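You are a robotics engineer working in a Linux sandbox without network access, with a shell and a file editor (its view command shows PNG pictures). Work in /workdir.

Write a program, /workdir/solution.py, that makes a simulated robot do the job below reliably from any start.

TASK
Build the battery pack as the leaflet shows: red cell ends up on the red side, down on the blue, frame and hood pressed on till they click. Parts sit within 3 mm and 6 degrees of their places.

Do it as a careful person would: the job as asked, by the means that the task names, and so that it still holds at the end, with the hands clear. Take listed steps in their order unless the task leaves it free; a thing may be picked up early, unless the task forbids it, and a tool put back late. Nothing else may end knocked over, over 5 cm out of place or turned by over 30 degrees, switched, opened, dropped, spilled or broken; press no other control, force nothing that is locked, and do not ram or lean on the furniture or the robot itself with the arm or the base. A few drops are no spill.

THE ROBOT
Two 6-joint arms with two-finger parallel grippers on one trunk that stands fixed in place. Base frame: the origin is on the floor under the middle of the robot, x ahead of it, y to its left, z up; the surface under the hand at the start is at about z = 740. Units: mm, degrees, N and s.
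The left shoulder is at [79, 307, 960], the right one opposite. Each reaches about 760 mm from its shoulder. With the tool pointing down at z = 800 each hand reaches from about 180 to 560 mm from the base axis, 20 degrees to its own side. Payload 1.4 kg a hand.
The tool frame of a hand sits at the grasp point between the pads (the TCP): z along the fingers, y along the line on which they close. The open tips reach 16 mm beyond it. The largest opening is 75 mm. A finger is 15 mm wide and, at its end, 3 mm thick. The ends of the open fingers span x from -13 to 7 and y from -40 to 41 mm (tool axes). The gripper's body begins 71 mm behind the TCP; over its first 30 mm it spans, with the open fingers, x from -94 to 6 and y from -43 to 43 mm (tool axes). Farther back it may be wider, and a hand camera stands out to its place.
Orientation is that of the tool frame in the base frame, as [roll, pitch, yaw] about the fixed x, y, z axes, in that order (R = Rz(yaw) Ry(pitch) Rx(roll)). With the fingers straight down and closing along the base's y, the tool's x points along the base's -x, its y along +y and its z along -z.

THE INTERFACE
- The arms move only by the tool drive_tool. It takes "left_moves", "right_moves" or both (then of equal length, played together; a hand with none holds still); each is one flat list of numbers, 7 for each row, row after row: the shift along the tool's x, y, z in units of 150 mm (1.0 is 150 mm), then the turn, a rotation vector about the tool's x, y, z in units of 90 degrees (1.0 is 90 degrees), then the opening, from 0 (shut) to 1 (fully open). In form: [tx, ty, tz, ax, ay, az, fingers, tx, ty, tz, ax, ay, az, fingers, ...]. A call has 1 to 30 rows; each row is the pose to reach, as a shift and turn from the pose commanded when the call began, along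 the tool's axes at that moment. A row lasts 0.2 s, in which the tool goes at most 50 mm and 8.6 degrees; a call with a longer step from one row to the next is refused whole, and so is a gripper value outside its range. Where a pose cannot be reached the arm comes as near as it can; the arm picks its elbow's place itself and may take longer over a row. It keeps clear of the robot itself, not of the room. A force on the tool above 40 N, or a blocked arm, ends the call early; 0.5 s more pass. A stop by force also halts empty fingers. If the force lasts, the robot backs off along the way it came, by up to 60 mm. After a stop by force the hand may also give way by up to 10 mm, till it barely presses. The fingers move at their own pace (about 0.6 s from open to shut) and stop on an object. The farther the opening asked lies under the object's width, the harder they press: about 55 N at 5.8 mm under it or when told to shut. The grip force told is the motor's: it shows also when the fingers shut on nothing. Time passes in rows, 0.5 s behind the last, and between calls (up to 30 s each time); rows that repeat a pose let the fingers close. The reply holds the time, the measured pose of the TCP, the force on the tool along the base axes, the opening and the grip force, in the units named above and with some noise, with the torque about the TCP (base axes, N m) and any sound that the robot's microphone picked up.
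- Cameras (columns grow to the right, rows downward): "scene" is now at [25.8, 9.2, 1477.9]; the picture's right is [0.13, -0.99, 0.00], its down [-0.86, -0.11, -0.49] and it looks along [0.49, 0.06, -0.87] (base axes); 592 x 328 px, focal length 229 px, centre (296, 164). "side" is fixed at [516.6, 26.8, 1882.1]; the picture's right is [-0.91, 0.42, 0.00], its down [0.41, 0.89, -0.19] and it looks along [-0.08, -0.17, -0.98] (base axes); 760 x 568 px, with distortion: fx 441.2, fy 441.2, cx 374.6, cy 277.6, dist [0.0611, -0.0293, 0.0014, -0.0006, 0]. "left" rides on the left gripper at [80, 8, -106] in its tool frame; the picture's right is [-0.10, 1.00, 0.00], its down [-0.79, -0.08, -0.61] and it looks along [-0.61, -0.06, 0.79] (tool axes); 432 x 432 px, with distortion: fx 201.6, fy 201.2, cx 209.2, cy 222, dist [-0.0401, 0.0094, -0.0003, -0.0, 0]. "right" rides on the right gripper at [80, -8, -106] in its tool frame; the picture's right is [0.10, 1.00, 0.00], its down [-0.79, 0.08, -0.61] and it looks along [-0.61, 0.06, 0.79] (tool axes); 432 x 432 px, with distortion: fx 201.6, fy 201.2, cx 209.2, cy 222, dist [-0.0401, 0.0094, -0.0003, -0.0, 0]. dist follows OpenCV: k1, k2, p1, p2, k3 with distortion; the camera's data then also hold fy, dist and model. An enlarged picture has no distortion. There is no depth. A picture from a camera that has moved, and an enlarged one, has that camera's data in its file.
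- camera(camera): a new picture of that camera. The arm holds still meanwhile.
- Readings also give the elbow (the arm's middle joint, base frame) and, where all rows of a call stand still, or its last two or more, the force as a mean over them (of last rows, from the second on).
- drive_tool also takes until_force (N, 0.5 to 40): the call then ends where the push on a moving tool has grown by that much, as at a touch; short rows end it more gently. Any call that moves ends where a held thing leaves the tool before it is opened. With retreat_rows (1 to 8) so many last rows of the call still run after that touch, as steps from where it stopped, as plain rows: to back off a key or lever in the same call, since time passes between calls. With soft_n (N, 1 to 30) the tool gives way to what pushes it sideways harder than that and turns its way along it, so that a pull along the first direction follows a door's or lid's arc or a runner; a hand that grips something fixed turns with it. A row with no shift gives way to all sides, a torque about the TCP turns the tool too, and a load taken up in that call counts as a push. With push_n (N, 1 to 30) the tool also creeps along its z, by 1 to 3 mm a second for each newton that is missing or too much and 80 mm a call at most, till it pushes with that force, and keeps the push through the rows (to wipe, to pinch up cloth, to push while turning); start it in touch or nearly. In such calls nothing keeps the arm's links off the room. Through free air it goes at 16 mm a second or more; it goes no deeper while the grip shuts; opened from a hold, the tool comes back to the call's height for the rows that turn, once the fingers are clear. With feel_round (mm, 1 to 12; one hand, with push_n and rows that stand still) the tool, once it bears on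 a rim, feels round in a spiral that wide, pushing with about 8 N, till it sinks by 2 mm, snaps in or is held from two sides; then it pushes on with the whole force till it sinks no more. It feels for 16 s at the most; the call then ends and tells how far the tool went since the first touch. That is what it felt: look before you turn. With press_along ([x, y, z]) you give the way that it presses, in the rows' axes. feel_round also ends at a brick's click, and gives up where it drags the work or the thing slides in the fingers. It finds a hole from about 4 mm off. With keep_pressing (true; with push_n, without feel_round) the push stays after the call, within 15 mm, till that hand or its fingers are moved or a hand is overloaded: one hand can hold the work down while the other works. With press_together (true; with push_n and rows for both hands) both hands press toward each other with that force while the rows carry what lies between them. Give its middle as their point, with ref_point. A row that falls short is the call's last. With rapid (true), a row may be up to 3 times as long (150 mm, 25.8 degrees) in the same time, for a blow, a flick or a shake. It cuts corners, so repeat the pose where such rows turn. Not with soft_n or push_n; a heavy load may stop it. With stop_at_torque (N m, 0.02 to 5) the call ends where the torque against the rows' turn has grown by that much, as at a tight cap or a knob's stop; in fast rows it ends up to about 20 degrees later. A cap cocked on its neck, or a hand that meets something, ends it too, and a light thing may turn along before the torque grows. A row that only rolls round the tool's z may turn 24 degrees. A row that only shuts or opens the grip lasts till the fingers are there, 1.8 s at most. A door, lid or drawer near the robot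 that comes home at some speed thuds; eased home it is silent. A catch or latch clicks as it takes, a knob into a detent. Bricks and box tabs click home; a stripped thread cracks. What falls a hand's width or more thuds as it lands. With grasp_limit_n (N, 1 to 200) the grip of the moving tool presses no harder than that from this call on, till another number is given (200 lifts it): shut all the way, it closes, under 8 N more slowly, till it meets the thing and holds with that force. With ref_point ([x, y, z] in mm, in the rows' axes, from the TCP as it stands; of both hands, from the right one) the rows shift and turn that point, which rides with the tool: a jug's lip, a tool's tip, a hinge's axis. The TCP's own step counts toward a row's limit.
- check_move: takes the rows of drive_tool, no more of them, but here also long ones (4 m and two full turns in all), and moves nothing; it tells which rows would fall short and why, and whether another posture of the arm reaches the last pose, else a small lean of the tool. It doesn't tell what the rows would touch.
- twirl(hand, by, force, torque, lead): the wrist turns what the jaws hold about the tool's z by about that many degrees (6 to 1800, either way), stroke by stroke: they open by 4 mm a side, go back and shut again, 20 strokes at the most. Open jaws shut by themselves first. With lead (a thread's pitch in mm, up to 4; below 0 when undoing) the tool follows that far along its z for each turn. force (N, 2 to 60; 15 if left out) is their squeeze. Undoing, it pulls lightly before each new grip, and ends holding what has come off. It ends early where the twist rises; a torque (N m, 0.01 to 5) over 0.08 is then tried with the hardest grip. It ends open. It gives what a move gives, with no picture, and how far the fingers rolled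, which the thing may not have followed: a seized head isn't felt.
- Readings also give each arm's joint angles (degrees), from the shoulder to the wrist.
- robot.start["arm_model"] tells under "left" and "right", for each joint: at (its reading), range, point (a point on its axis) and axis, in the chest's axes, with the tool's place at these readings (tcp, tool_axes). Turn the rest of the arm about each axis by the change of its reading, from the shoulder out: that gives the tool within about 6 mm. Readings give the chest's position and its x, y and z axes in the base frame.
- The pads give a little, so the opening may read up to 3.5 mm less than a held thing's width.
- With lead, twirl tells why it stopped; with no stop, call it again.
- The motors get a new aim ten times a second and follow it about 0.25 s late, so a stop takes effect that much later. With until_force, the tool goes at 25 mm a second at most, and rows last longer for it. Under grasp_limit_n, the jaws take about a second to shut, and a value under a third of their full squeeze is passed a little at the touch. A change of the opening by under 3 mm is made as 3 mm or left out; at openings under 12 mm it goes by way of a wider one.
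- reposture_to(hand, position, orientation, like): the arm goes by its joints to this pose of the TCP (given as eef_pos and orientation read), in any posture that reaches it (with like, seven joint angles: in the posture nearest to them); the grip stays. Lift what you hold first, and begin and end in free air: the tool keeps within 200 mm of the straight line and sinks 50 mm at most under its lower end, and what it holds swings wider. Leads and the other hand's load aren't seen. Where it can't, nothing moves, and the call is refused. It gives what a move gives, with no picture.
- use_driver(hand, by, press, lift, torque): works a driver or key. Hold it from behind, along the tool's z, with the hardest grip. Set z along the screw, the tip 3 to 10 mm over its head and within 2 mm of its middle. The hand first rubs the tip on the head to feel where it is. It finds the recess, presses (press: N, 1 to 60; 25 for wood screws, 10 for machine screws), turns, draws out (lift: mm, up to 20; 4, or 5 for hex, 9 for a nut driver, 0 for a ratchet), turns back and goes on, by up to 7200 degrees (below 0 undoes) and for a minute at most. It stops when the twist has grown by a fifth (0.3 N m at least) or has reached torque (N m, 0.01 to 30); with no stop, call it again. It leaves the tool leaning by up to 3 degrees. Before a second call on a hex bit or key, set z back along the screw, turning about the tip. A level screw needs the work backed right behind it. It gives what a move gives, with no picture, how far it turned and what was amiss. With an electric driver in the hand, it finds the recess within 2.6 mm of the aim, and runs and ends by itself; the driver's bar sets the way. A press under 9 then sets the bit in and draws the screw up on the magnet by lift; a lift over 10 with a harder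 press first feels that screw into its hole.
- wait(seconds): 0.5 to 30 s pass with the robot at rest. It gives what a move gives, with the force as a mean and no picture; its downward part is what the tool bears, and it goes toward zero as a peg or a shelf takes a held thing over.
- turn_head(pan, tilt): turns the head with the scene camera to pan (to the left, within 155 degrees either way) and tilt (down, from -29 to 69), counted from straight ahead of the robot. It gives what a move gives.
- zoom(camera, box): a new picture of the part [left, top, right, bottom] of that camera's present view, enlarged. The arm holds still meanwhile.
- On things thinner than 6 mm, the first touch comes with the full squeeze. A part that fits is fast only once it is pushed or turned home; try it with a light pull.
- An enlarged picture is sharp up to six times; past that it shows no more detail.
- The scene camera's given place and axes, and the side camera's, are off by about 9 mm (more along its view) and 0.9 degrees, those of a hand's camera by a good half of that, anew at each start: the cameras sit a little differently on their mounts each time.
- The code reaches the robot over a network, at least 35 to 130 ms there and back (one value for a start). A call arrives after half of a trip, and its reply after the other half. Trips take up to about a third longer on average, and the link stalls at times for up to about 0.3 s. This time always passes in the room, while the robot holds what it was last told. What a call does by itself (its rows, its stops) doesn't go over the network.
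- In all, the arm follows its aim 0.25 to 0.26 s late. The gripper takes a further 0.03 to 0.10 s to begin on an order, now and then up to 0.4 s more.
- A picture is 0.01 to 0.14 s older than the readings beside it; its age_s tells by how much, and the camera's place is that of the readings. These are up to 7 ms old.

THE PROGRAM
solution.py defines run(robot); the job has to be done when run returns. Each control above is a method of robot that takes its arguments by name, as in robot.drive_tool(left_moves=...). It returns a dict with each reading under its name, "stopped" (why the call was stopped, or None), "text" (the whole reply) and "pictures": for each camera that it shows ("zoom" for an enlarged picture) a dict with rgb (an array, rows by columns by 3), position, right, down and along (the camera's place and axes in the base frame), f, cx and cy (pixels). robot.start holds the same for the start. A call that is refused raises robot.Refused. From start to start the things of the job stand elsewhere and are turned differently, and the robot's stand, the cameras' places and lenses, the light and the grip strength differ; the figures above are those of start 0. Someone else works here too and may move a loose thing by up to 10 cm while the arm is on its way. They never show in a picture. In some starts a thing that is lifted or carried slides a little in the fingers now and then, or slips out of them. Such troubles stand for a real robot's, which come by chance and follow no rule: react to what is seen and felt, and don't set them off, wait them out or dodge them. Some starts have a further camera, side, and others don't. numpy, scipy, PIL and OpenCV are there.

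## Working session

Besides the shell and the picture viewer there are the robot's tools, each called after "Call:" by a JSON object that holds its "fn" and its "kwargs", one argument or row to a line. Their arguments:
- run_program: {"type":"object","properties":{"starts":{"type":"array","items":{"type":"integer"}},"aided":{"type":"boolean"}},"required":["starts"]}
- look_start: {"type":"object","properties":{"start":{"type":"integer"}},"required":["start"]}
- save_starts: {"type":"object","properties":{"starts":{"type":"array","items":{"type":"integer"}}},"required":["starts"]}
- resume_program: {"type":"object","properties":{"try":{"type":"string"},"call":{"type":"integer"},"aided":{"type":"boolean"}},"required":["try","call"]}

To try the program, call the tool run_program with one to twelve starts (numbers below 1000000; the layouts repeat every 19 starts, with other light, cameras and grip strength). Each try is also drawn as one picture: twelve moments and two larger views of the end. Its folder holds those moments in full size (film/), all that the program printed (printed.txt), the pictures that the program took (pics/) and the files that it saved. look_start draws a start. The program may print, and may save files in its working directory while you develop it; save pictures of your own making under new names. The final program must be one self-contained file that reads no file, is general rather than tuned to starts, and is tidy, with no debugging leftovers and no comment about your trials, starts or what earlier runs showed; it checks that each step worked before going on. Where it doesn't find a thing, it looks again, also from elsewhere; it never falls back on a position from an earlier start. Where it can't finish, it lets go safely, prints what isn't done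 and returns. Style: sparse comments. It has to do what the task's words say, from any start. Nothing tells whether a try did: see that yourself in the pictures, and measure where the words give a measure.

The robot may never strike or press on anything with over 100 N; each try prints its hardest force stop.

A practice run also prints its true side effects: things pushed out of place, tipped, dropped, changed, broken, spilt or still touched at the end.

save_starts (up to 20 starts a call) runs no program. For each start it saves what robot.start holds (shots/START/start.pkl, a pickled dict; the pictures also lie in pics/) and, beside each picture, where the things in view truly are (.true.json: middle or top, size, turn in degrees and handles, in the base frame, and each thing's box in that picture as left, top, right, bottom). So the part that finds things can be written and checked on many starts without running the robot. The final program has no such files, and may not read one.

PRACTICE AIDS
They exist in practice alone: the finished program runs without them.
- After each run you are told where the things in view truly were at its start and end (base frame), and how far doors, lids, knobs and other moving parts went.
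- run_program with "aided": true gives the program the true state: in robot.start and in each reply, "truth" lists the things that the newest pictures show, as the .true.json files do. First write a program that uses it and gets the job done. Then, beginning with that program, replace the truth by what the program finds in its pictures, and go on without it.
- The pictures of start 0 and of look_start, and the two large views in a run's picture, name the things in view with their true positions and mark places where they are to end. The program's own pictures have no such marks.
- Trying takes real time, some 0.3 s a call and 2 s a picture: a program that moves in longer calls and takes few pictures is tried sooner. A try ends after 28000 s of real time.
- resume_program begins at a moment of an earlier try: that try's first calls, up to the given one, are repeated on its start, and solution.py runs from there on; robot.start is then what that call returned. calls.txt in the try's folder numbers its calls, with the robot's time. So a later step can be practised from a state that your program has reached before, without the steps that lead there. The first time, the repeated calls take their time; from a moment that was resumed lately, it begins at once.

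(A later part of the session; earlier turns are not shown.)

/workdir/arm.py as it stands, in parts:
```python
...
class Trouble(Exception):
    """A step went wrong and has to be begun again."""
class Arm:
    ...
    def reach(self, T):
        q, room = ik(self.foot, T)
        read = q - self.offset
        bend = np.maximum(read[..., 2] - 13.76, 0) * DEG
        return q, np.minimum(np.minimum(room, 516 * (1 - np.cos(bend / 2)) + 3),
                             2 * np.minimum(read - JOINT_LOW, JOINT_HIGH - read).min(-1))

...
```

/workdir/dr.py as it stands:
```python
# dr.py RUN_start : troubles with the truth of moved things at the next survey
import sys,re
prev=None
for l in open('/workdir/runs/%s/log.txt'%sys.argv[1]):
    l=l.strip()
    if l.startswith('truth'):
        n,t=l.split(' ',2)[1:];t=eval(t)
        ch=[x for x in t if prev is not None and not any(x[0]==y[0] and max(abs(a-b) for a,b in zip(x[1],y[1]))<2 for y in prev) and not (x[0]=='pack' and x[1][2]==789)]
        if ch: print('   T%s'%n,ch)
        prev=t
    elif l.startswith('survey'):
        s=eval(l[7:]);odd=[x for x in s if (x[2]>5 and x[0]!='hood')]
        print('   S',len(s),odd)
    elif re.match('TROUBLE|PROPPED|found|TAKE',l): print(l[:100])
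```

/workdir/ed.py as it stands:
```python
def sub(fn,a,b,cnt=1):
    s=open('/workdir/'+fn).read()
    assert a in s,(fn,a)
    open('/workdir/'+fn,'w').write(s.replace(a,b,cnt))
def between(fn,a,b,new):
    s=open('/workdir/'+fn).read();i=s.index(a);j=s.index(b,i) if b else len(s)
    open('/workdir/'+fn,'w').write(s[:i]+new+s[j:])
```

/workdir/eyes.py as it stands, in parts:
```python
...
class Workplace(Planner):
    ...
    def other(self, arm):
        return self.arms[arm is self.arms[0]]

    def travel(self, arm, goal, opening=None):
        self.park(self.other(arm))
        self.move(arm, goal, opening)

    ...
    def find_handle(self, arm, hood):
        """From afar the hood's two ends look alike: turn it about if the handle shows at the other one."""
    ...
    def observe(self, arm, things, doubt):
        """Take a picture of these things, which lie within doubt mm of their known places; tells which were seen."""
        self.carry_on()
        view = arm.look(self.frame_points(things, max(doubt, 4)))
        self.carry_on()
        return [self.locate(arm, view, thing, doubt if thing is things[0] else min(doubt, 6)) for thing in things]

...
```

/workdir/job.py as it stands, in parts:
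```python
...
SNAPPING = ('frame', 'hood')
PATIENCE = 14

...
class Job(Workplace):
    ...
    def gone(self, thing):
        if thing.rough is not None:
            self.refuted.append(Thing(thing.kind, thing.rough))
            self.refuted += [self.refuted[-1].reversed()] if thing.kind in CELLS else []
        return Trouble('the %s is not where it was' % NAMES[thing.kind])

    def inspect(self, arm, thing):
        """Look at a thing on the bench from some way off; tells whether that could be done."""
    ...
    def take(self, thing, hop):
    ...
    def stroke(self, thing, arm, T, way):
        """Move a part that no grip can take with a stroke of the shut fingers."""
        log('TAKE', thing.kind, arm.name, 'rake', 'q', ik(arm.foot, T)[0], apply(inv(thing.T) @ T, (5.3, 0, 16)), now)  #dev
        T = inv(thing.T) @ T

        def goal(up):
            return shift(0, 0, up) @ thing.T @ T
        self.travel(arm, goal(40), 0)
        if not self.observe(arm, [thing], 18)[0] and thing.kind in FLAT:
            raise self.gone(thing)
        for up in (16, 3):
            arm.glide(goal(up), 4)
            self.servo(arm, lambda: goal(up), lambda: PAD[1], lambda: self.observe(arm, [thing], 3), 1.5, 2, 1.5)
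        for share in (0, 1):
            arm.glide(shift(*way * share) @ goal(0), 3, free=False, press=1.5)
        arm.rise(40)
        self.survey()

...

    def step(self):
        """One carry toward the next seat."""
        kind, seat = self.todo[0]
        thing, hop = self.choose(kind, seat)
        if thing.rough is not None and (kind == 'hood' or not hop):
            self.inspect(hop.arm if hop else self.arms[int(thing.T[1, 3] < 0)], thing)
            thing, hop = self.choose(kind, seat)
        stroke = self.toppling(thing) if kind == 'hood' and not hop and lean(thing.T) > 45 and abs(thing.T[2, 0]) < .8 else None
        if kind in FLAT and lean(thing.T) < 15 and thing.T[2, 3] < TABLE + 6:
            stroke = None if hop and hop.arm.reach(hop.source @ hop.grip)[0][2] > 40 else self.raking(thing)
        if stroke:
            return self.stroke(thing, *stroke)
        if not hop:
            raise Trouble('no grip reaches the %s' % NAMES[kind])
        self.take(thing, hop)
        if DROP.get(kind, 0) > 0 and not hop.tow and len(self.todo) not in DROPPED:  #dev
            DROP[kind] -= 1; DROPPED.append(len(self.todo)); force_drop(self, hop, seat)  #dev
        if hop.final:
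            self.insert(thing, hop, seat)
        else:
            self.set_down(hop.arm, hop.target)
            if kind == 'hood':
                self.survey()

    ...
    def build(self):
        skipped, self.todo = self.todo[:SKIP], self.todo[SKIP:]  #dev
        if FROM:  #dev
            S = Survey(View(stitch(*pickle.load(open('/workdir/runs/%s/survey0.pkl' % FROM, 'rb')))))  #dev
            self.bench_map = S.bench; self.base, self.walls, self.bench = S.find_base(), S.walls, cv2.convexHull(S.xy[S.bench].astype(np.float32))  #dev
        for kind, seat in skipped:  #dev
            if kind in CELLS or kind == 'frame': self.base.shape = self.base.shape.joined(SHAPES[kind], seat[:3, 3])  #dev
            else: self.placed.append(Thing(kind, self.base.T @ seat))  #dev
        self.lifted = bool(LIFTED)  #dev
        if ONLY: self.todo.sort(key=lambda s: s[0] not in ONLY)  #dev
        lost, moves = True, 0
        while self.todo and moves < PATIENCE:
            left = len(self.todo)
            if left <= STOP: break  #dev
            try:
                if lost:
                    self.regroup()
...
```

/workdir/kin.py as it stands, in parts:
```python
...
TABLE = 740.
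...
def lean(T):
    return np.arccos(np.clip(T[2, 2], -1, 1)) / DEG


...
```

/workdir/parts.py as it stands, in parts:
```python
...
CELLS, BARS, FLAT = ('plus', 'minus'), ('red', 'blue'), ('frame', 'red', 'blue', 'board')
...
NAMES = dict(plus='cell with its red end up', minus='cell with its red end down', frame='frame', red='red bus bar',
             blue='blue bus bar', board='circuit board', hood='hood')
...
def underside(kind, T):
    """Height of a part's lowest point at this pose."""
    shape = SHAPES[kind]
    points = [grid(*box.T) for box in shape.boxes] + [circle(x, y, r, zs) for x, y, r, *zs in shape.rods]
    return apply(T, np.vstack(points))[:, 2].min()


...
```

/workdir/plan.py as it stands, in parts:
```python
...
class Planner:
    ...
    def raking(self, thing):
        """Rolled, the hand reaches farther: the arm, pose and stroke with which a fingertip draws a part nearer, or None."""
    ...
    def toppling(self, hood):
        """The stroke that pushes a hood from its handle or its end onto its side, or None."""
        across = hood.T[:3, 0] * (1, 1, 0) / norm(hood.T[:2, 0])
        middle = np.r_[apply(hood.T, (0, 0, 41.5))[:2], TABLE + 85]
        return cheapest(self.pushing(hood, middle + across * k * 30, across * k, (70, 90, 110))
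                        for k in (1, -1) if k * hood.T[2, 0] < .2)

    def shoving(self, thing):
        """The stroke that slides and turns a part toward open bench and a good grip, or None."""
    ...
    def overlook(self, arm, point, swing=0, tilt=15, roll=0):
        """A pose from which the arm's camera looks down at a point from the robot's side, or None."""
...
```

```bash
cd /workdir && cat arm.py; cat syn.py; cat build.py; cat tt.py; cat ts.py
```

```text
from plan import *  #dev
from trace_ import *  #dev

PLAY = np.array([.3, .5, .5, .6, .35, .3])  # degrees by which a joint trails its command
WEIGHTS = dict(plus=.68, minus=.68, frame=.3, red=.3, blue=.3, board=.2, hood=1.2)


class Trouble(Exception):
    """A step went wrong and has to be begun again."""


class Arm:
    """One arm. Its joints and its foot truly lie off from the readings by a bias that the pictures teach."""

    def __init__(self, robot, name):
        self.robot, self.name, self.side = robot, name, 1 if name == 'left' else -1
        self.origin = np.array([60, 300 * self.side, 960.])
        self.bias, self.trusted, self.lead = np.zeros(9), np.zeros(9), np.array([-PLAY, PLAY])
        self.held, self.hold, self.hop, self.gripped, self.clicks = None, None, None, 0, 0
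        self.note(robot.start)
        self.aim, self.opening, self.unsure, self.seen_at, self.shunned = self.q, 75., True, self.q, []
        if name not in robot.start.get('pictures', {}): robot.start.setdefault('pictures', {}).update(robot.camera(camera=name)['pictures'])  #dev
        self.lens = robot.start['pictures'][name]
        self.mount = inv(self.tcp) @ camera_pose(self.lens)
        self.hand, self.calibrated, self.parked = Hand(self.mount), False, False

    def note(self, reply):
        turn = Rotation.from_euler('xyz', reply[self.name + '_orientation'], degrees=True)
        self.q = ik(self.origin, pose(turn.as_matrix(), reply[self.name + '_eef_pos']))[0]
        self.width = reply[self.name + '_width']
        self.force = np.array(reply.get(self.name + '_mean force', reply[self.name + '_ft_force']))  #dev
        self.reply = reply

    @property
    def offset(self):
        return self.bias[:6]

    @property
    def foot(self):
        return self.origin + self.bias[6:]

    @property
    def tcp(self):
        return fk(self.foot, self.q + self.offset)

    def azimuth(self, point):
        return np.arctan2(point[1] - self.foot[1], point[0] - self.foot[0]) / DEG

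    def reach(self, T):
        q, room = ik(self.foot, T)
        read = q - self.offset
        bend = np.maximum(read[..., 2] - 13.76, 0) * DEG
        return q, np.minimum(np.minimum(room, 516 * (1 - np.cos(bend / 2)) + 3),
                             2 * np.minimum(read - JOINT_LOW, JOINT_HIGH - read).min(-1))

    def jump(self, q):
        """Go by the joints, which also settles where the arm is commanded to be."""
        T = fk(self.origin, q)
        angles = Rotation.from_matrix(T[:3, :3]).as_euler('xyz', degrees=True)
        self.note(self.robot.reposture_to(hand=self.name, position=T[:3, 3].tolist(), orientation=angles.tolist(),
                                          like=list(self.reply[self.name + '_joint angles'])))
        self.aim, self.unsure = q, False

    def drive(self, aims, opening=None):
        """Command these joint angles, one row each."""
        self.opening = self.opening if opening is None else float(np.clip(opening, 0, 75))
        pending, calls, last = list(aims)[::-1], [], self.aim
        while pending:
            step = untwist(inv(fk(0, last)) @ fk(0, pending[-1]))
            if norm(step[:3]) > 47 or norm(step[3:]) > 7.6:
                pending.append((last + pending[-1]) / 2)
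                continue
            if not calls or len(calls[-1]) == 30 or norm(calls[-1][-1][1][3:]) > 82:
                calls.append([])
                back = inv(fk(0, last))
            last = pending.pop()
            calls[-1].append((last, untwist(back @ fk(0, last))))
        for rows in calls:
            moves = [np.r_[move / ((150,) * 3 + (90,) * 3), self.opening / 75] for _, move in rows]
            self.note(self.robot.drive_tool(**{self.name + '_moves': np.concatenate(moves).tolist()}))
            self.aim, self.parked = rows[-1][0], False
            self.clicks += bool(re.search('heard:.*(snap|click)', self.reply['text']))
            extra(self.reply)  #dev
            if self.reply['stopped'] or re.search('out of reach|leant', self.reply['text']):
                self.aim, self.unsure = self.q, True
                raise Trouble('the %s arm %s' % (self.name, 'was stopped' if self.reply['stopped'] else 'fell short'))

    def give(self, force, point, q=None):
        """How far the command must lie beyond the joints for the tool's point to push with that force."""
        return jacobian(self.q + self.offset if q is None else q, point)[:3].T @ force / STIFFNESS

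    def follow(self, qs, opening=None, free=True, press=0):
        """Move through these true postures, leading each joint by its play, and bear down with so many newtons."""
        sag = self.give((0, 0, -press), PAD[1], qs[-1])
        if self.held:
            sag = self.give((0, 0, WEIGHTS[self.held.kind]), apply(inv(self.hold), self.held.middle), qs[-1])
        qs = np.array(qs) - self.offset
        still = np.abs(qs - self.q).max(0) < .05
        lead, last, aims = np.clip(self.aim - self.q - sag, *self.lead), self.q, []
        lead[2:4] = self.lead[:, 2:4].mean(0)
        for q in qs:
            moving = (np.abs(q - last) > .004) & ~still
            lead = np.where(moving, np.where(q > last, self.lead[1], self.lead[0]), lead)
            aims.append(np.where(still, self.q, q) + lead + sag)
            last = q
        before = self.q
        self.drive(aims + aims[-1:], opening)
        lag = self.aim - self.q - sag
        self.unsure |= free and bool((np.abs(lag - lead)[~still] > 1.3).any())
        if free and not self.unsure:
            for way, known in zip((-1, 1), self.lead):
                sure = (lead == known) & ~still
                known[sure] += ((lag - known) * np.where(np.abs(self.q - before) < .1, .7, .3))[sure]
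                known[:] = way * np.clip(way * known, -.3, 1.5)
        log('    mv', self.name[0], 'dq', last - before, 'err', self.q - last, 'lag', lag, level=2)  #dev
        log('    LAG', self.side, *(self.q), *np.sign(lead - self.lead.mean(0)) * ~still, *lag, *(last - before), int(free), int(bool(self.held)))  #dev

    def glide(self, T, pace=8, **how):
        """Straight to T, gently at both ends; pace is in mm or twice degrees for a row."""
        start = self.tcp
        step = untwist(inv(start) @ T)
        t = np.linspace(0, 1, 4 + int(1.5 * max(norm(step[:3]), 2 * norm(step[3:])) / pace))[1:]
        qs, room = ik(self.foot, np.array([start @ twist(step * k) for k in t * t * (3 - 2 * t)]))
        if room.min() < -3:
            raise Trouble('a pose is out of the reach of the %s arm' % self.name)
        self.follow(qs, **how)

    def rise(self, up):
        """Straight up or, at full stretch, up and toward the shoulder."""
        inward = (self.foot - self.tcp[:3, 3]) * (1, 1, 0)
        for back in (0, .3, .6, 1.2):
            T = shift(*(inward * back / norm(inward) + (0, 0, 1)) * up) @ self.tcp
            if self.reach(T)[1] > min(self.reach(self.tcp)[1] - .5, 2):
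                return self.glide(T, 5.5, free=False)

    def sweep(self, qs, opening=None):
        """Along a planned path, gently at both ends."""
        qs = np.r_[[self.q + self.offset], qs]
        Ts = np.array([fk(0, q) for q in qs])
        far = np.maximum(norm(np.diff(Ts[:, :3, 3], axis=0)), 5 * np.abs(np.diff(qs, axis=0)).max(1))
        far = np.r_[0, np.cumsum(far)]
        t = np.linspace(0, 1, 5 + int(far[-1] / (18 if self.held else 24)))[1:]
        at = far[-1] * t * t * (3 - 2 * t)
        self.follow(np.array([np.interp(at, far, joint) for joint in qs.T]).T, opening)

    def nudge(self, T, point, height, turn):
        """Bring a point of the tool to its place in T with as few joints as the leeway in height and turn allows."""
        q = self.q + self.offset
        now, goal = self.tcp @ shift(*point), T @ shift(*point)
        wanted = np.r_[goal[:3, 3] - now[:3, 3], now[:3, :3] @ untwist(inv(now) @ goal)[3:]]
        leeway = np.array([.25, .25, height, turn, turn, turn])
        J = jacobian(q, point) / leeway[:, None]
        for joints in ([4, 5], [2, 4, 5], [1, 2, 4, 5], [1, 2, 3, 4, 5], [0, 1, 2, 4, 5], [0, 1, 2, 3, 4, 5]):
            step = np.zeros(6)
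            step[joints] = np.linalg.lstsq(J[:, joints], wanted / leeway, rcond=1e-4)[0]
            if np.abs(J @ step - wanted / leeway).max() < 1:
                break
        if np.abs(step).max() > 4:
            return self.glide(T, 4)
        self.follow([q + step * k for k in (.1, .4, .8, 1)])

    def downhill(self, point):
        """Shift of a point of the tool for each mm that the shoulder alone lowers it, and the degrees that takes."""
        way = jacobian(self.q + self.offset, point)[:3, 1]
        return way / -way[2], 1 / -way[2]

    def sink(self, point, depth):
        """Lower a point with the shoulder alone, as the wrist sticks and jumps."""
        step = np.eye(6)[1] * self.downhill(point)[1] * depth
        self.follow([self.q + self.offset + step * k for k in np.linspace(0, 1, 6)[1:]], free=False)

    def push(self, force, point):
        """Press down with a point of the tool, beyond the joints' play, and ease off again."""
        per_newton = self.give((.08 * (force > 8), 0, -1), point)
        play = np.where(per_newton > 0, self.lead[1], self.lead[0]) * np.minimum(np.abs(per_newton) / .15, 1)
        ramp = np.r_[force * np.array([.1, .3, .55, .8, 1, 1, 1, 1]), np.minimum(force, (force * .6, force * .3, 1))]
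        start = apply(self.tcp, point)  #dev
        self.drive([self.q + play + per_newton * f for f in ramp])
        self.drive([self.q] * 2)
        log('    push', force, 'moved', apply(self.tcp, point) - start, 'clicks', self.clicks)  #dev

    def set_fingers(self, opening):
        self.drive([self.aim] * 4, opening)

    def enlarged(self, box):
        return self.robot.zoom(camera=self.name, box=[float(v) for v in box])['pictures']['zoom']

    def zoom(self, box):
        view = View(self.enlarged(box))
        view.cam = self.tcp @ self.mount
        return view

    def wide_view(self):
        size = min(self.lens['rgb'].shape[:2]) - 12
        steps = np.linspace(6, size - 144, 3)
        tiles = [self.enlarged((x, y, x + 150, y + 150)) for x in steps for y in steps]
        view = View(stitch(self.enlarged((6, 6, size + 6, size + 6)), tiles))
        view.cam = self.tcp @ self.mount
        pickle.dump(view.rgb, open('wide%d.pkl' % len(glob.glob('wide*')), 'wb')); snap('wide', view, [])  #dev
        return view

    def pixels(self, points):
        X = apply(inv(self.tcp @ self.mount), points)
        return X[:, :2] / np.maximum(X[:, 2:], 20) * self.lens['f'] + (self.lens['cx'], self.lens['cy'])

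    def has_in_view(self, thing):
        uv = self.pixels(apply(thing.T, thing.shape.corners()))
        return ((uv > 0) & (uv < self.lens['rgb'].shape[1::-1])).all(1).mean() > .7

    def look(self, points):
        """An enlarged picture that holds these points of the room."""
        uv, size = self.pixels(points), np.array(self.lens['rgb'].shape[1::-1])
        lo, hi = np.clip(uv.min(0), 0, size), np.clip(uv.max(0), 0, size)
        side = np.clip((hi - lo).max() + 8, 76, size.min() - 60)
        corner = np.clip((lo + hi - side) / 2, 0, size - side)
        return self.zoom(np.r_[corner, corner + side])

    def find_mount(self):
        """Where the camera truly sits, from how it sees the fingers."""
        self.set_fingers(55)
        centre = np.array([self.lens['cx'], self.lens['cy']])
        view = self.zoom(np.r_[centre - (75, 55), centre + (75, 95)])
        shape, T = finger_outline(self.width), inv(self.mount)
        guess = slide(view, shape, [shift(0, 0, z) @ T for z in range(-18, 19, 3)], 70)
        T, quality, _ = refine(view, shape, guess, (6, 6, 6, .5, .5, .5), reach=(8, 5, 3, 3), prior=T)
        log('mount', self.name, untwist(self.mount @ T), quality)  #dev
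        snap('mount', view, [(shape, T)])  #dev
        if quality > .55:
            self.mount, self.calibrated = inv(T), True
            self.hand = Hand(self.mount)
        return self.calibrated
from tp import *
import collections
D=collections.defaultdict(list)
for s in range(19):
    for t in truth(s):
        if t.kind!='base': D[t.kind].append(t.centre[:2]-BASES[s])
POOL=dict(plus=D['plus'],holder=D['holder'],hood=D['hood']+D['red'][:8],**{k:D['red']+D['blue']+D['board']+D['frame'] for k in FLAT})
POOL['red']=POOL['blue']=POOL['red']+D['hood']
def synth(seed):
    rng=np.random.default_rng(seed);s=int(rng.integers(19));P=world(s);b=P.base.T[:2,3];P.loose=[]
    for kind in ['holder','hood','frame','red','blue','board','plus','plus','plus']:
        for _ in range(2000):
            xy=b+POOL[kind][rng.integers(len(POOL[kind]))]+rng.normal(0,35,2);yaw=rng.uniform(-25,25) if kind=='holder' else rng.uniform(0,360)
            t=Thing(kind,pose(rz(yaw),(*xy,740))@(HOOD_LYING if kind=='hood' else np.eye(4)))
            r=min(norm(xy-(60,300)),norm(xy-(60,-300)))
            if r>(730 if kind in('hood','red','blue','plus') else 620) or xy[0]<220: continue
            lo,hi=t.shape.bounds();pts=apply(t.T,grid(*[np.linspace(a,c,7) for a,c in zip(lo,hi)]))
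            if min(o.shape.distance(apply(inv(o.T),pts)).min() for o in [P.base]+P.walls+P.loose)>22 and P.on_bench(pts): break
        P.loose.append(t)
        if kind=='holder': P.loose+=[Thing('minus',t.T@shift(x,y,4)) for x,y in((25,-50),(-25,0),(25,50))]
    for t in P.loose: t.rough=None
    return P,s
def pushed(t,arm,T,way):
    T0=t.T.copy();pts=apply(t.T,t.shape.filling());c2=np.ptp(t.shape.bounds(),axis=0);c2=(c2[np.abs(t.T[2,:3])<.8]**2).sum()/12;u=way/norm(way)
    for d in np.arange(0,norm(way),1.):
        S=arm.hand.spheres((shift(*u*d)@T)[None],[0.])[0]
        for _ in range(3):
            g=t.shape.distance(apply(inv(T0),S))-arm.hand.radii
            if g.min()>0: break
            c=apply(T0,t.middle);r=(S[g.argmin()]-c)*(1,1,0);v=(c2*u+(r@u)*r)/(c2+r@r);w=np.cross(r,u)[2]/(c2+r@r)
            T0=shift(*c+v*.6)@pose(rz(w*.6/DEG))@shift(*-c)@T0
    return T0
def solve(P):
    out=[];ok=True
    for kind,seat in SEATS:
        txt=''
        for k in range(6):
            c=[t for t in P.loose if t.kind==kind]
            for depth,P.daring in ((0,0),(2,0),(2,3.5)):
                hops=[(P.plan(t,seat,depth),t) for t in c];hops=[h for h in hops if h[0]]
                if hops: break
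            h,t=min(hops,key=lambda h:h[0].cost) if hops else (None,c[0])
            if kind in FLAT and not (h and h.arm.reach(h.source@h.grip)[0][2]>40):
                st=P.raking(t)
                if st: t.T=shift(*st[2]*.8)@t.T;txt+='~';continue
            if not h:
                st=P.shoving(t)
                if st and k<5: t.T=pushed(t,*st);txt+='^';continue
                r=min(norm(t.centre[:2]-(60,300)),norm(t.centre[:2]-(60,-300)))
                txt+='FAIL%s r%d y%d'%(np.round(t.centre[:2]).astype(int),r,np.arctan2(t.T[1,1],t.T[0,1])/DEG);ok=False;break
            txt+=h.arm.name+'T'*int(h.tow)+'!'*bool(P.daring);t.T=h.target
            if h.final: break
            txt+='>'
        P.loose.remove(t);t.T=P.base.T@seat
        if kind in CELLS or kind=='frame': P.base.shape=P.base.shape.joined(t.shape,seat[:3,3])
        else: P.placed.append(t)
        out.append(kind[:2]+':'+txt)
    return ok,' '.join(out)
if __name__=='__main__':
    for seed in range(int(sys.argv[1]),int(sys.argv[2])):
        t0=time.time();P,s=synth(seed);ok,txt=solve(P)
        print(seed,BASES[s],'%.0fs'%(time.time()-t0),txt,flush=True)
import sys,re
final=len(sys.argv)>1 and sys.argv[1]=='final'
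out=[]
for m in 'kin vis parts survey plan arm eyes job'.split():
    lines=open(f'/workdir/{m}.py').read().split('\n')
    lines=[l for l in lines if not re.match(r'from \w+ import \*  #dev',l) and not (final and l.endswith('#dev'))]
    out.append('\n'.join(lines).strip('\n'))
    if m=='kin' and not final: out.append("import sys,glob;sys.path.insert(0,'/workdir')\nfrom trace_ import *\nimport traceback;STOP=SKIP=FROM=ONLY=HIDE=LIFTED=0;DROP={};DROPPED=[];DROPAT=(.3,.8);PLAN={}\n"+';'.join(sys.argv[2:])+"\nglobals().update(PLAN.get(int(os.getcwd().split('start')[-1]),{}) if 'start' in os.getcwd() else {})")
open('/workdir/solution.py','w').write('\n\n\n'.join(out)+'\n')
# tt.py SEED N : fallen hoods (on handle / on end / upright)
from tp import *
rng=np.random.default_rng(int(sys.argv[1]))
for n in range(int(sys.argv[2])):
    L=int(rng.integers(19));P=world(L);t=[t for t in P.loose if t.kind=='hood'][0]
    P.loose=[u for u in P.loose if u is t or u.kind=='holder']
    for kind,seat in SEATS[:10]: P.placed.append(Thing(kind,P.base.T@seat))
    how=n%3;rest=(HOOD_ON_HANDLE,HOOD_ON_END,UPRIGHT)[how]
    while 1:
        t.T=pose(rz(rng.uniform(0,360)),(rng.uniform(330,640),rng.uniform(-450,100),740))@rest
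        if min(u.shape.distance(apply(inv(u.T),t.centre)) for u,_ in P.obstacles(t))>70: break
    txt='';seat=SEATS[-1][1];xy=t.centre[:2].round();t0=time.time()
    for j in range(6):
        if lean(t.T)>120:
            r=P.toppling(t)
            if not r: txt+='FAIL';break
            txt+='TOPPLE%s way %.0f '%(ik(r[0].foot,r[1])[0].round(),norm(r[2]));t.T=t.T@inv(rest)@shift(-48,0,0)@HOOD_LYING;continue
        for depth,P.daring in ((0,0),(2,0),(2,3.5)):
            h=P.plan(t,seat,depth)
            if h: break
        if not h: txt+='FAIL';break
        txt+=f'{h.arm.name}w{h.width:.0f}({h.cost:.0f}){"!"*int(P.daring>0)} ';t.T=h.target;P.daring=0
        if h.final: break
    print(L,['handle','end','up'][how],xy,txt,'%.0fs'%(time.time()-t0),flush=True)
from survey import *
from dev import *
for fn in sys.argv[1:]:
    s=int(fn.split('start')[1].split('/')[0]);f,tiles=pickle.load(open(fn+'/survey.pkl','rb'))[:2];t0=time.time()
    S=Survey(View(stitch(f,tiles)));b=S.find_base();found=[b]+S.find_parts([k for k,_ in SEATS]+['holder'],[b]);tr=truth(s);out=[]
    d0=b.T[:2,3]-[t for t in tr if t.kind=='base'][0].T[:2,3]
    for t in found:
        c=min([u for u in tr if u.kind==t.kind],key=lambda u:norm(u.T[:3,3]-t.T[:3,3]));e=norm(t.T[:2,3]-c.T[:2,3]-d0)
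        a=min(norm(untwist(inv(t.T)@c.T@m)[3:]) for m in symmetries(t.kind if t.kind!='holder' else 'frame'))
        out.append(f"{t.kind[:2]}{'!!' if e>15 or a>6 else ''}:{e:.0f}({t.note[0]*10:.0f},{t.note[1]*10:.0f})") if e>15 or a>6 or t.kind=='minus' or sum(t.note)<1.3 else 0
    print(s,len(found),'%.0fs'%(time.time()-t0),np.round(d0),' '.join(out),'| rej',[(t.kind[:2],int(lean(t.T)),round(float(sc),1)) for sc,t in S.all if t not in found and sc>1.3])
```

```bash
cd /workdir && cat ed.py && PYTHONPATH=. python3 - <<'E'
from ed import *
sub('job.py','''        stroke = self.toppling(thing) if kind == 'hood' and not hop and lean(thing.T) > 45 and abs(thing.T[2, 0]) < .8 else None
        if kind in FLAT and lean(thing.T) < 15 and thing.T[2, 3] < TABLE + 6:
            stroke = None if hop and hop.arm.reach(hop.source @ hop.grip)[0][2] > 40 else self.raking(thing)
        if stroke:
            return self.stroke(thing, *stroke)
        if not hop:
            raise Trouble('no grip reaches the %s' % NAMES[kind])
        self.take(thing, hop)
''','''        stroke = self.choose_stroke(thing, hop)
        if stroke:
            return self.stroke(thing, *stroke)
        if not hop:
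            raise Trouble('no grip reaches the %s' % NAMES[kind])
        self.misses += 1
        self.take(thing, hop)
        self.misses = 0
''')
sub('job.py','''    def step(self):
''','''    def choose_stroke(self, thing, hop):
        """The stroke that a part needs before it can be taken, or None."""
        stroke, height = None, underside(thing.kind, thing.T) - TABLE
        if thing.kind in FLAT and lean(thing.T) < 15 and height < 6:
            stroke = None if hop and hop.arm.reach(hop.source @ hop.grip)[0][2] > 40 else self.raking(thing)
        elif thing.kind == 'hood' and not hop and lean(thing.T) > 45 and abs(thing.T[2, 0]) < .8:
            stroke = self.toppling(thing)
        stuck = (not hop or self.misses > 3) and height < 30 and (thing.kind not in CELLS or lean(thing.T) > 45)
        return stroke or stuck and self.shoving(thing) or None

    def step(self):
''')
sub('job.py','''        if not self.observe(arm, [thing], 18)[0] and thing.kind in FLAT:
            raise self.gone(thing)
        for up in (16, 3):''','''        if not self.observe(arm, [thing], 18)[0] and thing.kind in FLAT and self.misses < 4:
            self.misses += 1
            raise self.gone(thing)
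        self.misses = 0
        for up in (16, 3):''')
sub('job.py','PATIENCE = 14','PATIENCE = 18')
E
python3 tt.py 1 6 2>&1 | tail -8; python3 ts.py runs/006_start19 runs/006_start22 runs/006_start25 runs/006_start30
```

```text
def sub(fn,a,b,cnt=1):
    s=open('/workdir/'+fn).read()
    assert a in s,(fn,a)
    open('/workdir/'+fn,'w').write(s.replace(a,b,cnt))
def between(fn,a,b,new):
    s=open('/workdir/'+fn).read();i=s.index(a);j=s.index(b,i) if b else len(s)
    open('/workdir/'+fn,'w').write(s[:i]+new+s[j:])
8 handle [379.  70.] TOPPLE[-35.  49.  66.  60.   2.  22.] way 90 Lw44(4)  0s
9 end [469.   8.] FAIL 0s
4 up [339. -36.] Rw44(16) Lw44(3)  2s
7 handle [428. -17.] TOPPLE[41. 30. 98. 34.  1.  5.] way 90 Lw44(19)  0s
2 end [ 374. -221.] Rw11(25) Rw44(4)  1s
5 up [411. -37.] Lw44(7)  0s
19 13 9s [-8.  1.] mi:2(6,9) mi:2(6,9) mi:2(6,8) | rej [('ho', 90, 1.4), ('ho', 89, 1.7), ('mi', 0, 1.5), ('mi', 0, 1.6), ('mi', 0, 1.5), ('mi', 0, 1.5), ('mi', 0, 1.5), ('mi', 0, 1.6), ('mi', 0, 1.5)]
22 13 8s [10. -5.] mi:2(6,10) mi:2(6,10) mi:1(6,10) | rej [('ho', 89, 1.4), ('mi', 0, 1.6), ('mi', 0, 1.7), ('mi', 0, 1.6), ('mi', 0, 1.7), ('mi', 0, 1.6), ('mi', 0, 1.6), ('mi', 0, 1.6), ('mi', 0, 1.6), ('mi', 0, 1.7)]
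25 13 8s [11.  7.] mi:1(6,10) mi:1(6,10) mi:1(6,9) | rej [('ho', 89, 1.3), ('mi', 0, 1.6), ('mi', 0, 1.5), ('mi', 0, 1.5), ('mi', 0, 1.5), ('mi', 0, 1.5)]
30 13 8s [ 8. -2.] mi:7(6,10) mi:5(6,9) mi:7(7,8) | rej [('ho', 89, 1.3), ('mi', 0, 1.5), ('mi', 0, 1.5), ('mi', 0, 1.5), ('mi', 0, 1.6)]
```

```bash
cd /workdir && nproc; for s in 97 98 102 103 107; do echo == $s; python3 dr.py 043_start$s | tail -12 | cut -c1-220; done
```

```text
2
== 97
   S 2 []
TROUBLE the hood is not where it was [1328.0]
   S 2 []
TROUBLE the hood is not where it was [1354.0]
   S 2 []
TROUBLE the hood is not where it was [1377.3]
   S 2 []
TROUBLE the hood is not where it was [1403.8]
   S 2 []
TROUBLE the hood is not where it was [1426.5]
   S 2 []
TROUBLE the hood is not where it was [1450.4]
== 98
   S 5 []
TROUBLE the frame is not seen [1314.8]
   S 5 []
TROUBLE the frame is not seen [1432.0]
   S 5 []
TROUBLE the frame is not seen [1548.1]
   S 5 []
TROUBLE the frame is not seen [1664.2]
   S 5 []
TROUBLE the frame is not seen [1779.0]
   S 5 []
TROUBLE the frame is not seen [1893.2]
== 102
   S 6 []
TAKE frame left final q [-31.96  67.14  61.13  13.44  44.58  41.71] cost 6.07 [1163.8]
TROUBLE the frame is not where it was [1199.7]
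   S 5 []
TROUBLE the frame is not seen [1326.8]
   S 5 []
TROUBLE the frame is not seen [1443.5]
   S 6 []
TAKE frame right final q [ 28.84  41.03 121.27 -35.54  21.    14.88] cost 6.66 [1450.5]
TROUBLE the frame is not where it was [1492.2]
   S 5 []
TROUBLE the frame is not seen [1617.1]
== 103
   S 5 [('blue', [601, -372, 750], 90)]
TROUBLE no grip reaches the blue bus bar [839.6]
   S 5 [('blue', [601, -372, 750], 90)]
TROUBLE no grip reaches the blue bus bar [867.4]
   S 5 [('blue', [601, -372, 750], 90)]
TROUBLE no grip reaches the blue bus bar [894.8]
   S 5 [('blue', [601, -372, 750], 90)]
TROUBLE no grip reaches the blue bus bar [920.4]
   S 5 [('blue', [601, -372, 750], 90)]
TROUBLE no grip reaches the blue bus bar [945.7]
   S 5 [('blue', [601, -372, 750], 90)]
TROUBLE no grip reaches the blue bus bar [967.5]
== 107
TROUBLE the frame is not where it was [856.5]
   S 6 []
TAKE frame right final q [ 14.43  54.24  77.84  40.66 -39.61 -79.08] cost 4.53 [870.9]
TROUBLE the frame is not where it was [914.0]
   S 6 []
TAKE frame right final q [  5.93  55.64  86.67   0.67 -45.86 -43.8 ] cost 6.19 [929.0]
TROUBLE the frame is not where it was [973.3]
   S 6 []
TAKE frame right final q [34.27 64.25 57.84 56.5  40.03 88.22] cost 6.56 [988.0]
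TROUBLE the frame is not where it was [1030.9]
   S 5 []
TROUBLE the frame is not seen [1159.4]
```

```bash
cd /workdir && ./lg 041_start71 'TAKE hood|survey|handle|TROUBLE|gripped|END' | tail -16 | cut -c1-200; cat tp.py
```

```text
from plan import *
from dev import *
class A:
    def __init__(s,side): s.side=side;s.foot=np.array([60,300*side,960.]);s.mount=pose(ry(-37.7)@rz(90),(80,8*side,-106));s.hand=Hand(s.mount);s.shunned=[];s.name='L' if side>0 else 'R';s.tcp=fk(s.foot,np.array([85*side,-10,80,75,0,0.]));s.parked=True
    def azimuth(s,p): return np.arctan2(p[1]-300*s.side,p[0]-60)/DEG
    def reach(s,T): return ik(s.foot,T)
def world(s):
    P=Planner();P.arms=[A(1),A(-1)];tr=truth(s);P.base=[t for t in tr if t.kind=='base'][0];P.loose=[t for t in tr if t.kind!='base'];bx,by=P.base.T[:2,3]
    w=Shape();w.box(0,200,-214,214,-10,300,'');P.walls=[Thing('wall',pose(ry(24),(bx+110,by,740)),w)]
    for side in(-1,1):
        w=Shape()
        for back,top in ((0,85),(20,175),(120,240)): w.box(0,500,side*back,side*350,0,top,'')
        P.walls.append(Thing('wall',shift(bx-114,by+side*521,740),w))
    P.bench=np.array([(bx-510,by-690),(900,by-690),(900,by+690),(bx-510,by+690)],np.float32)
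    return P
def tl(T): return int(round(np.arctan2(T[:2,2]@-T[:2,0]/max(norm(T[:2,0]),1e-6) if abs(T[2,0])<.99 else -T[2,0],-T[2,2])/DEG))
if __name__=='__main__':
  for s in map(int,sys.argv[1:]):
    P=world(s);out=[];t0=time.time()
    for kind,seat in SEATS:
        c=[t for t in P.loose if t.kind==kind]
        if not c: out.append(kind+':none');continue
        hops=[(P.plan(t,seat,0),t) for t in c];hops=[h for h in hops if h[0]]
        t=min(hops,key=lambda h:h[0].cost)[1] if hops else c[0];txt=''
        for k in range(5):
            h=P.plan(t,seat)
            if not h: txt+='FAIL'+str(np.round(t.centre[:2]).astype(int));break
            txt+=f'{h.arm.name}{tl(h.source@h.grip) if not h.tow else ("W" if h.width<5 else "H")+str(np.round(ik(h.arm.foot,h.source@h.grip)[0]).astype(int).tolist())+str(np.round(ik(h.arm.foot,h.target@h.grip)[0]).astype(int).tolist())}';t.T=h.target
            if h.final: txt+=f'({h.cost:.0f})';break
            txt+='>'
        P.loose.remove(t);t.T=P.base.T@seat;P.placed.append(t);out.append(kind[:2]+':'+txt)
    print(s,'%.0fs'%(time.time()-t0),' '.join(out),flush=True)
```

```bash
cd /workdir && cat lg; ls runs | tail -40 | tr '\n' ' '; grep -nE 'TAKE hood|survey|handle|TROUBLE|gripped|END' runs/041_start71/log.txt | tail -16 | cut -c1-200
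```

```text
#!/bin/bash
# lg RUN [from-pattern] : compact log
f=$(ls -d /workdir/runs/$1* | tail -1)/log.txt
if [ -n "$2" ]; then sed -n "/$2/,\$p" $f; else cat $f; fi | grep -v "${V:-offset\|  chi \|  mv \|LAG}" | sed 's/  */ /g;s/\[ /[/g' | cut -c1-170
038_start70 038_start76 039_start70 040_start76 041_start61 041_start63 041_start71 041_start72 041_start73 041_start74 041_start75 041_start77 041_start78 041_start79 041_start80 041_start81 042_start82 042_start83 042_start84 042_start85 042_start86 042_start88 042_start89 042_start90 042_start91 042_start92 042_start93 042_start94 043_start100 043_start101 043_start102 043_start103 043_start104 043_start105 043_start107 043_start95 043_start96 043_start97 043_start98 043_start99 820:  gripped 7.30 9
965:  gripped 10.40 12
1007:  gripped 10.40 12
1179:  gripped 13.00 13.60
1295:  handle 274 [0.7142961103679056, 0.52]
1299:TAKE hood right tow q [ 15.11  71.39  84.82 -47.83  17.41  95.76] cost 27.60 [780.6]
1329:  gripped 13.30 10.60
1347:survey [('holder', [404, 449, 751], 0), ('hood', [273, 295, 772], 90)]
1348:TAKE hood right tow q [ 53.75  76.52  71.02 -44.66 -39.91  80.84] cost 21.59 [847.7]
1404:  gripped 0.00 2.50
1405:TROUBLE the fingers missed the hood [892.9] 
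1415:survey [('holder', [404, 450, 751], 0), ('hood', [276, 298, 773], 89)]
1418:  handle 291 [0.52, 0.010970973000718297]
1422:TAKE hood left final q [ -7.8   33.83 111.91  47.4   -3.19  11.1 ] cost 3.19 [929.4]
1464:  gripped 43.40 44.00
1609:END 0 [1070.0] 673.87
```

```bash
cd /workdir && PYTHONPATH=. python3 - <<'E'
from ed import *
between('job.py','    def inspect(self, arm, thing):','    def take(self','''    def inspect(self, first, thing):
        """Look at a thing on the bench from some way off, with whichever arm can."""
        for arm in (first, self.other(first)):
            T = self.overlook(arm, thing.centre)
            if T is not None:
                self.travel(arm, T, 75)
                if thing.kind == 'hood':
                    self.find_handle(arm, thing)
                if not self.observe(arm, [thing], 18)[0]:
                    raise self.gone(thing)
                return

''')
E
grep -n "inspect" job.py eyes.py plan.py; for s in 97 98 102 103 107; do echo == $s; grep -n "FORCED DROP\|^TROUBLE" runs/043_start$s/log.txt | cut -c1-120 | head -14 | tail -8; done; head -5 runs/043_start98/calls.txt
```

```text
job.py:48:    def inspect(self, first, thing):
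job.py:64:        inspected = thing.kind == 'hood' and thing.rough is None
job.py:71:                if not inspected or doubt > 9 and arm.has_in_view(thing):
job.py:74:        look(12 if inspected else 18)
job.py:355:            self.inspect(hop.arm if hop else self.arms[int(thing.T[1, 3] < 0)], thing)
== 97
1097:FORCED DROP at [ 493.02 -263.4   833.46]
1098:TROUBLE forced drop [826.0] 
1264:FORCED DROP at [ 355.53 -203.3   808.48]
1265:TROUBLE forced drop [934.2] 
1450:FORCED DROP at [ 390.98 -210.07  873.8 ]
1451:TROUBLE forced drop [1080.0] 
1468:TROUBLE the hood is not where it was [1124.0] 
1483:TROUBLE the hood is not where it was [1166.8] 
== 98
910:TROUBLE the frame is not seen [964.2] 
955:TROUBLE the frame is not seen [1081.7] 
1000:TROUBLE the frame is not seen [1198.1] 
1045:TROUBLE the frame is not seen [1314.8] 
1090:TROUBLE the frame is not seen [1432.0] 
1135:TROUBLE the frame is not seen [1548.1] 
1180:TROUBLE the frame is not seen [1664.2] 
1225:TROUBLE the frame is not seen [1779.0] 
== 102
825:TROUBLE the frame is not seen [830.2] 
838:TROUBLE the frame is not where it was [867.6] 
885:TROUBLE the frame is not seen [993.4] 
898:TROUBLE the frame is not where it was [1031.3] 
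945:TROUBLE the frame is not seen [1156.7] 
960:TROUBLE the frame is not where it was [1199.7] 
1007:TROUBLE the frame is not seen [1326.8] 
1052:TROUBLE the frame is not seen [1443.5] 
== 103
965:TROUBLE no grip reaches the blue bus bar [705.5] 
979:TROUBLE no grip reaches the blue bus bar [733.6] 
993:TROUBLE no grip reaches the blue bus bar [762.8] 
1007:TROUBLE no grip reaches the blue bus bar [789.4] 
1019:TROUBLE no grip reaches the blue bus bar [812.7] 
1033:TROUBLE no grip reaches the blue bus bar [839.6] 
1047:TROUBLE no grip reaches the blue bus bar [867.4] 
1061:TROUBLE no grip reaches the blue bus bar [894.8] 
== 107
749:TROUBLE the frame is not where it was [625.9] 
796:TROUBLE the frame is not seen [754.0] 
808:TROUBLE the frame is not where it was [784.1] 
822:TROUBLE the frame is not where it was [821.0] 
836:TROUBLE the frame is not where it was [856.5] 
852:TROUBLE the frame is not where it was [914.0] 
868:TROUBLE the frame is not where it was [973.3] 
884:TROUBLE the frame is not where it was [1030.9] 
1 1.5 s reposture_to
2 3.3 s reposture_to
3 4.5 s turn_head
4 4.6 s camera
5 4.7 s zoom
```

```bash
cd /workdir && for s in 97 98 102 103 107; do echo == $s; grep "^TROUBLE" runs/043_start$s/log.txt | cut -c1-120 | head -5; t=$(grep "^TROUBLE forced" runs/043_start$s/log.txt | tail -1 | sed 's/.*\[//;s/\].*//'); awk -v t=$t '$2>t && /turn_head/ {print; exit}' runs/043_start$s/calls.txt; done
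```

```text
== 97
TROUBLE forced drop [422.3] 
TROUBLE forced drop [580.1] 
TROUBLE the blue bus bar has shifted too far in the fingers [645.2] 
TROUBLE the blue bus bar is not where it was [715.5] 
TROUBLE forced drop [826.0] 
602 1095.1 s turn_head
== 98
TROUBLE forced drop [370.0] 
TROUBLE the frame is not seen [494.6] 
TROUBLE the frame is not seen [612.5] 
TROUBLE the frame is not seen [729.6] 
TROUBLE the frame is not seen [845.4] 
241 383.7 s turn_head
== 102
TROUBLE the right arm was stopped [298.8] 
TROUBLE forced drop [439.3] 
TROUBLE the frame is not where it was [485.0] 
TROUBLE the frame is not where it was [586.9] 
TROUBLE the frame is not seen [713.5] 
256 453.6 s turn_head
== 103
TROUBLE forced drop [460.3] 
TROUBLE forced drop [618.7] 
TROUBLE no grip reaches the blue bus bar [651.0] 
TROUBLE no grip reaches the blue bus bar [679.2] 
TROUBLE no grip reaches the blue bus bar [705.5] 
354 633.4 s turn_head
== 107
TROUBLE forced drop [403.6] 
TROUBLE the frame is not where it was [439.4] 
TROUBLE the frame is not where it was [475.4] 
TROUBLE the frame is not where it was [509.9] 
TROUBLE the frame is not where it was [567.7] 
240 418.4 s turn_head
```

```bash
cd /workdir && PYTHONPATH=. python3 - <<'E'
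from ed import *
sub('job.py','self.lifted = bool(LIFTED)  #dev','self.lifted, self.setbacks = bool(LIFTED), LIFTED  #dev')
E
python3 build.py dev LIFTED=1 "PLAN={97:dict(SKIP=10,FROM='043_start97'),98:dict(SKIP=6,STOP=4,FROM='043_start98'),102:dict(SKIP=6,STOP=4,FROM='043_start102'),107:dict(SKIP=6,STOP=4,FROM='043_start107'),103:dict(SKIP=7,STOP=3,FROM='043_start103')}"
```

```text
(no output)
```

Call:
{"fn": "resume_program", "kwargs": {
  "try": "043_start98",
  "call": 241,
  "aided": true
}}

```text
start 98: the program ran to its end; ended at 584 s after 100 calls; force stops 0; side effects: none; picture: runs/044_start98/film.png
truly, at the start (base frame, mm): green pack cell middle [499.0, 214.0, 775.0], turned 6.0 degrees; green pack cell middle [372.0, -6.0, 775.0], turned -160.0 degrees; green pack cell middle [476.0, -236.0, 775.0], turned -111.0 degrees; green pack cell middle [592.0, 28.0, 779.0], turned -115.0 degrees; green pack cell middle [568.0, 95.0, 779.0], turned -115.0 degrees; green pack cell middle [634.0, 119.0, 779.0], turned -115.0 degrees; red bus bar middle [412.0, -177.0, 754.0], turned -172.0 degrees; blue bus bar middle [553.0, -192.0, 754.0], turned -72.0 degrees; green circuit board middle [499.0, -58.0, 749.0], turned -93.0 degrees; white spacer frame middle [509.0, -333.0, 749.0], turned -179.0 degrees; clear pack hood middle [475.0, -476.0, 773.0], turned 87.0 degrees; thing middle [571.0, 465.0, 778.0], turned -90.0 degrees; pack base middle [630.0, -140.0, 781.0], turned -90.0 degrees; thing middle [571.0, 675.0, 778.0], turned -90.0 degrees; thing middle [677.0, 465.0, 778.0], turned -90.0 degrees
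truly, at the end (base frame, mm): green pack cell middle [617.0, -115.0, 789.0], turned -24.0 degrees; green pack cell middle [617.0, -141.0, 789.0], turned -180.0 degrees; green pack cell middle [617.0, -167.0, 789.0], turned -112.0 degrees; green pack cell middle [643.0, -141.0, 789.0], turned -123.0 degrees; green pack cell middle [643.0, -167.0, 789.0], turned -146.0 degrees; green pack cell middle [643.0, -114.0, 789.0], turned -136.0 degrees; red bus bar middle [412.0, -177.0, 754.0], turned -172.0 degrees; blue bus bar middle [553.0, -192.0, 754.0], turned -72.0 degrees; green circuit board middle [499.0, -58.0, 749.0], turned -93.0 degrees; white spacer frame middle [630.0, -141.0, 822.0], turned -90.0 degrees; clear pack hood middle [475.0, -476.0, 773.0], turned 87.0 degrees
Not done: blue bus bar, red bus bar, circuit board, hood
```

Call:
{"fn": "resume_program", "kwargs": {
  "try": "043_start102",
  "call": 256,
  "aided": true
}}

```text
start 102: the program ran to its end; ended at 690 s after 130 calls; force stops 0; side effects: none; picture: runs/045_start102/film.png
truly, at the start (base frame, mm): green pack cell middle [486.0, 36.0, 775.0], turned 20.0 degrees; green pack cell middle [431.0, 24.0, 775.0], turned 10.0 degrees; green pack cell middle [564.0, 316.0, 775.0], turned 80.0 degrees; green pack cell middle [623.0, 168.0, 779.0], turned -58.0 degrees; green pack cell middle [554.0, 183.0, 779.0], turned -58.0 degrees; green pack cell middle [570.0, 252.0, 779.0], turned -58.0 degrees; red bus bar middle [519.0, -330.0, 754.0], turned 56.0 degrees; blue bus bar middle [433.0, -454.0, 754.0], turned 179.0 degrees; green circuit board middle [471.0, -101.0, 749.0], turned -126.0 degrees; white spacer frame middle [572.0, -203.0, 749.0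], turned -5.0 degrees; clear pack hood middle [777.0, -327.0, 773.0], turned 22.0 degrees; pack base middle [630.0, -40.0, 781.0], turned -90.0 degrees; thing middle [571.0, 565.0, 778.0], turned -90.0 degrees
truly, at the end (base frame, mm): green pack cell middle [617.0, -14.0, 789.0], turned 12.0 degrees; green pack cell middle [616.0, -66.0, 789.0], turned -34.0 degrees; green pack cell middle [617.0, -40.0, 789.0], turned 53.0 degrees; green pack cell middle [643.0, -40.0, 789.0], turned -77.0 degrees; green pack cell middle [642.0, -66.0, 789.0], turned -79.0 degrees; green pack cell middle [642.0, -14.0, 789.0], turned -87.0 degrees; red bus bar middle [519.0, -330.0, 754.0], turned 56.0 degrees; blue bus bar middle [433.0, -454.0, 754.0], turned 179.0 degrees; green circuit board middle [470.0, -100.0, 749.0], turned -125.0 degrees; white spacer frame middle [630.0, -40.0, 822.0], turned 90.0 degrees; clear pack hood middle [777.0, -327.0, 773.0], turned 22.0 degrees
Not done: blue bus bar, red bus bar, circuit board, hood
```

Call:
{"fn": "resume_program", "kwargs": {
  "try": "043_start107",
  "call": 240,
  "aided": true
}}

```text
start 107: the program ran to its end; ended at 611 s after 98 calls; force stops 0; side effects: none; picture: runs/046_start107/film.png
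truly, at the start (base frame, mm): green pack cell middle [563.0, 60.0, 775.0], turned 19.0 degrees; green pack cell middle [483.0, -40.0, 775.0], turned 91.0 degrees; green pack cell middle [500.0, 65.0, 775.0], turned 178.0 degrees; green pack cell middle [484.0, 221.0, 779.0], turned -105.0 degrees; green pack cell middle [449.0, 282.0, 779.0], turned -105.0 degrees; green pack cell middle [510.0, 317.0, 779.0], turned -105.0 degrees; red bus bar middle [419.0, -493.0, 754.0], turned 51.0 degrees; blue bus bar middle [369.0, -95.0, 754.0], turned -14.0 degrees; green circuit board middle [398.0, -294.0, 749.0], turned 60.0 degrees; white spacer frame middle [552.0, -215.0, 749.0], turned 150.0 degrees; clear pack hood middle [642.0, -390.0, 773.0], turned 73.0 degrees; yellow cell holder middle [473.0, 275.0, 751.0], turned -105.0 degrees; thing middle [521.0, 565.0, 778.0], turned -90.0 degrees; pack base middle [580.0, -40.0, 781.0], turned -90.0 degrees; thing middle [627.0, 565.0, 778.0], turned -90.0 degrees
truly, at the end (base frame, mm): green pack cell middle [567.0, -40.0, 789.0], turned 10.0 degrees; green pack cell middle [567.0, -66.0, 789.0], turned 93.0 degrees; green pack cell middle [567.0, -14.0, 789.0], turned 169.0 degrees; green pack cell middle [593.0, -14.0, 789.0], turned -124.0 degrees; green pack cell middle [593.0, -66.0, 789.0], turned -133.0 degrees; green pack cell middle [593.0, -40.0, 789.0], turned -148.0 degrees; red bus bar middle [419.0, -493.0, 754.0], turned 51.0 degrees; blue bus bar middle [369.0, -95.0, 754.0], turned -14.0 degrees; green circuit board middle [398.0, -294.0, 749.0], turned 60.0 degrees; white spacer frame middle [580.0, -40.0, 822.0], turned 90.0 degrees; clear pack hood middle [642.0, -390.0, 773.0], turned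 73.0 degrees
Not done: blue bus bar, red bus bar, circuit board, hood
```

Call:
{"fn": "resume_program", "kwargs": {
  "try": "043_start103",
  "call": 354,
  "aided": true
}}

```text
start 103: the program ran to its end; ended at 1240 s after 302 calls; force stops 0; side effects: none; picture: runs/047_start103/film.png
truly, at the start (base frame, mm): green pack cell middle [706.0, 105.0, 775.0], turned 11.0 degrees; green pack cell middle [619.0, 76.0, 775.0], turned -162.0 degrees; green pack cell middle [495.0, 59.0, 775.0], turned -165.0 degrees; green pack cell middle [572.0, 216.0, 779.0], turned -68.0 degrees; green pack cell middle [507.0, 243.0, 779.0], turned -68.0 degrees; green pack cell middle [535.0, 308.0, 779.0], turned -68.0 degrees; red bus bar middle [561.0, -386.0, 754.0], turned 90.0 degrees; blue bus bar middle [473.0, -495.0, 754.0], turned -119.0 degrees; green circuit board middle [429.0, -223.0, 749.0], turned 83.0 degrees; white spacer frame middle [511.0, -97.0, 749.0], turned -17.0 degrees; clear pack hood middle [675.0, -334.0, 773.0], turned -152.0 degrees; yellow cell holder middle [530.0, 253.0, 751.0], turned -68.0 degrees; thing middle [621.0, 565.0, 778.0], turned -90.0 degrees; pack base middle [680.0, -40.0, 781.0], turned -90.0 degrees
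truly, at the end (base frame, mm): green pack cell middle [667.0, -15.0, 789.0], turned -12.0 degrees; green pack cell middle [667.0, -66.0, 789.0], turned -168.0 degrees; green pack cell middle [667.0, -40.0, 789.0], turned 173.0 degrees; green pack cell middle [693.0, -66.0, 789.0], turned -85.0 degrees; green pack cell middle [693.0, -40.0, 789.0], turned -100.0 degrees; green pack cell middle [693.0, -14.0, 789.0], turned -87.0 degrees; red bus bar middle [561.0, -386.0, 754.0], turned 90.0 degrees; blue bus bar middle [693.0, -41.0, 838.0], turned -90.0 degrees; green circuit board middle [429.0, -223.0, 749.0], turned 83.0 degrees; white spacer frame middle [680.0, -40.0, 822.0], turned -90.0 degrees; clear pack hood middle [675.0, -334.0, 773.0], turned -152.0 degrees
Setback: something is in the way of the right hand
Setback: something is in the way of the right hand
Setback: something is in the way of the right hand
Setback: something is in the way of the right hand
Not done: red bus bar, circuit board, hood
```

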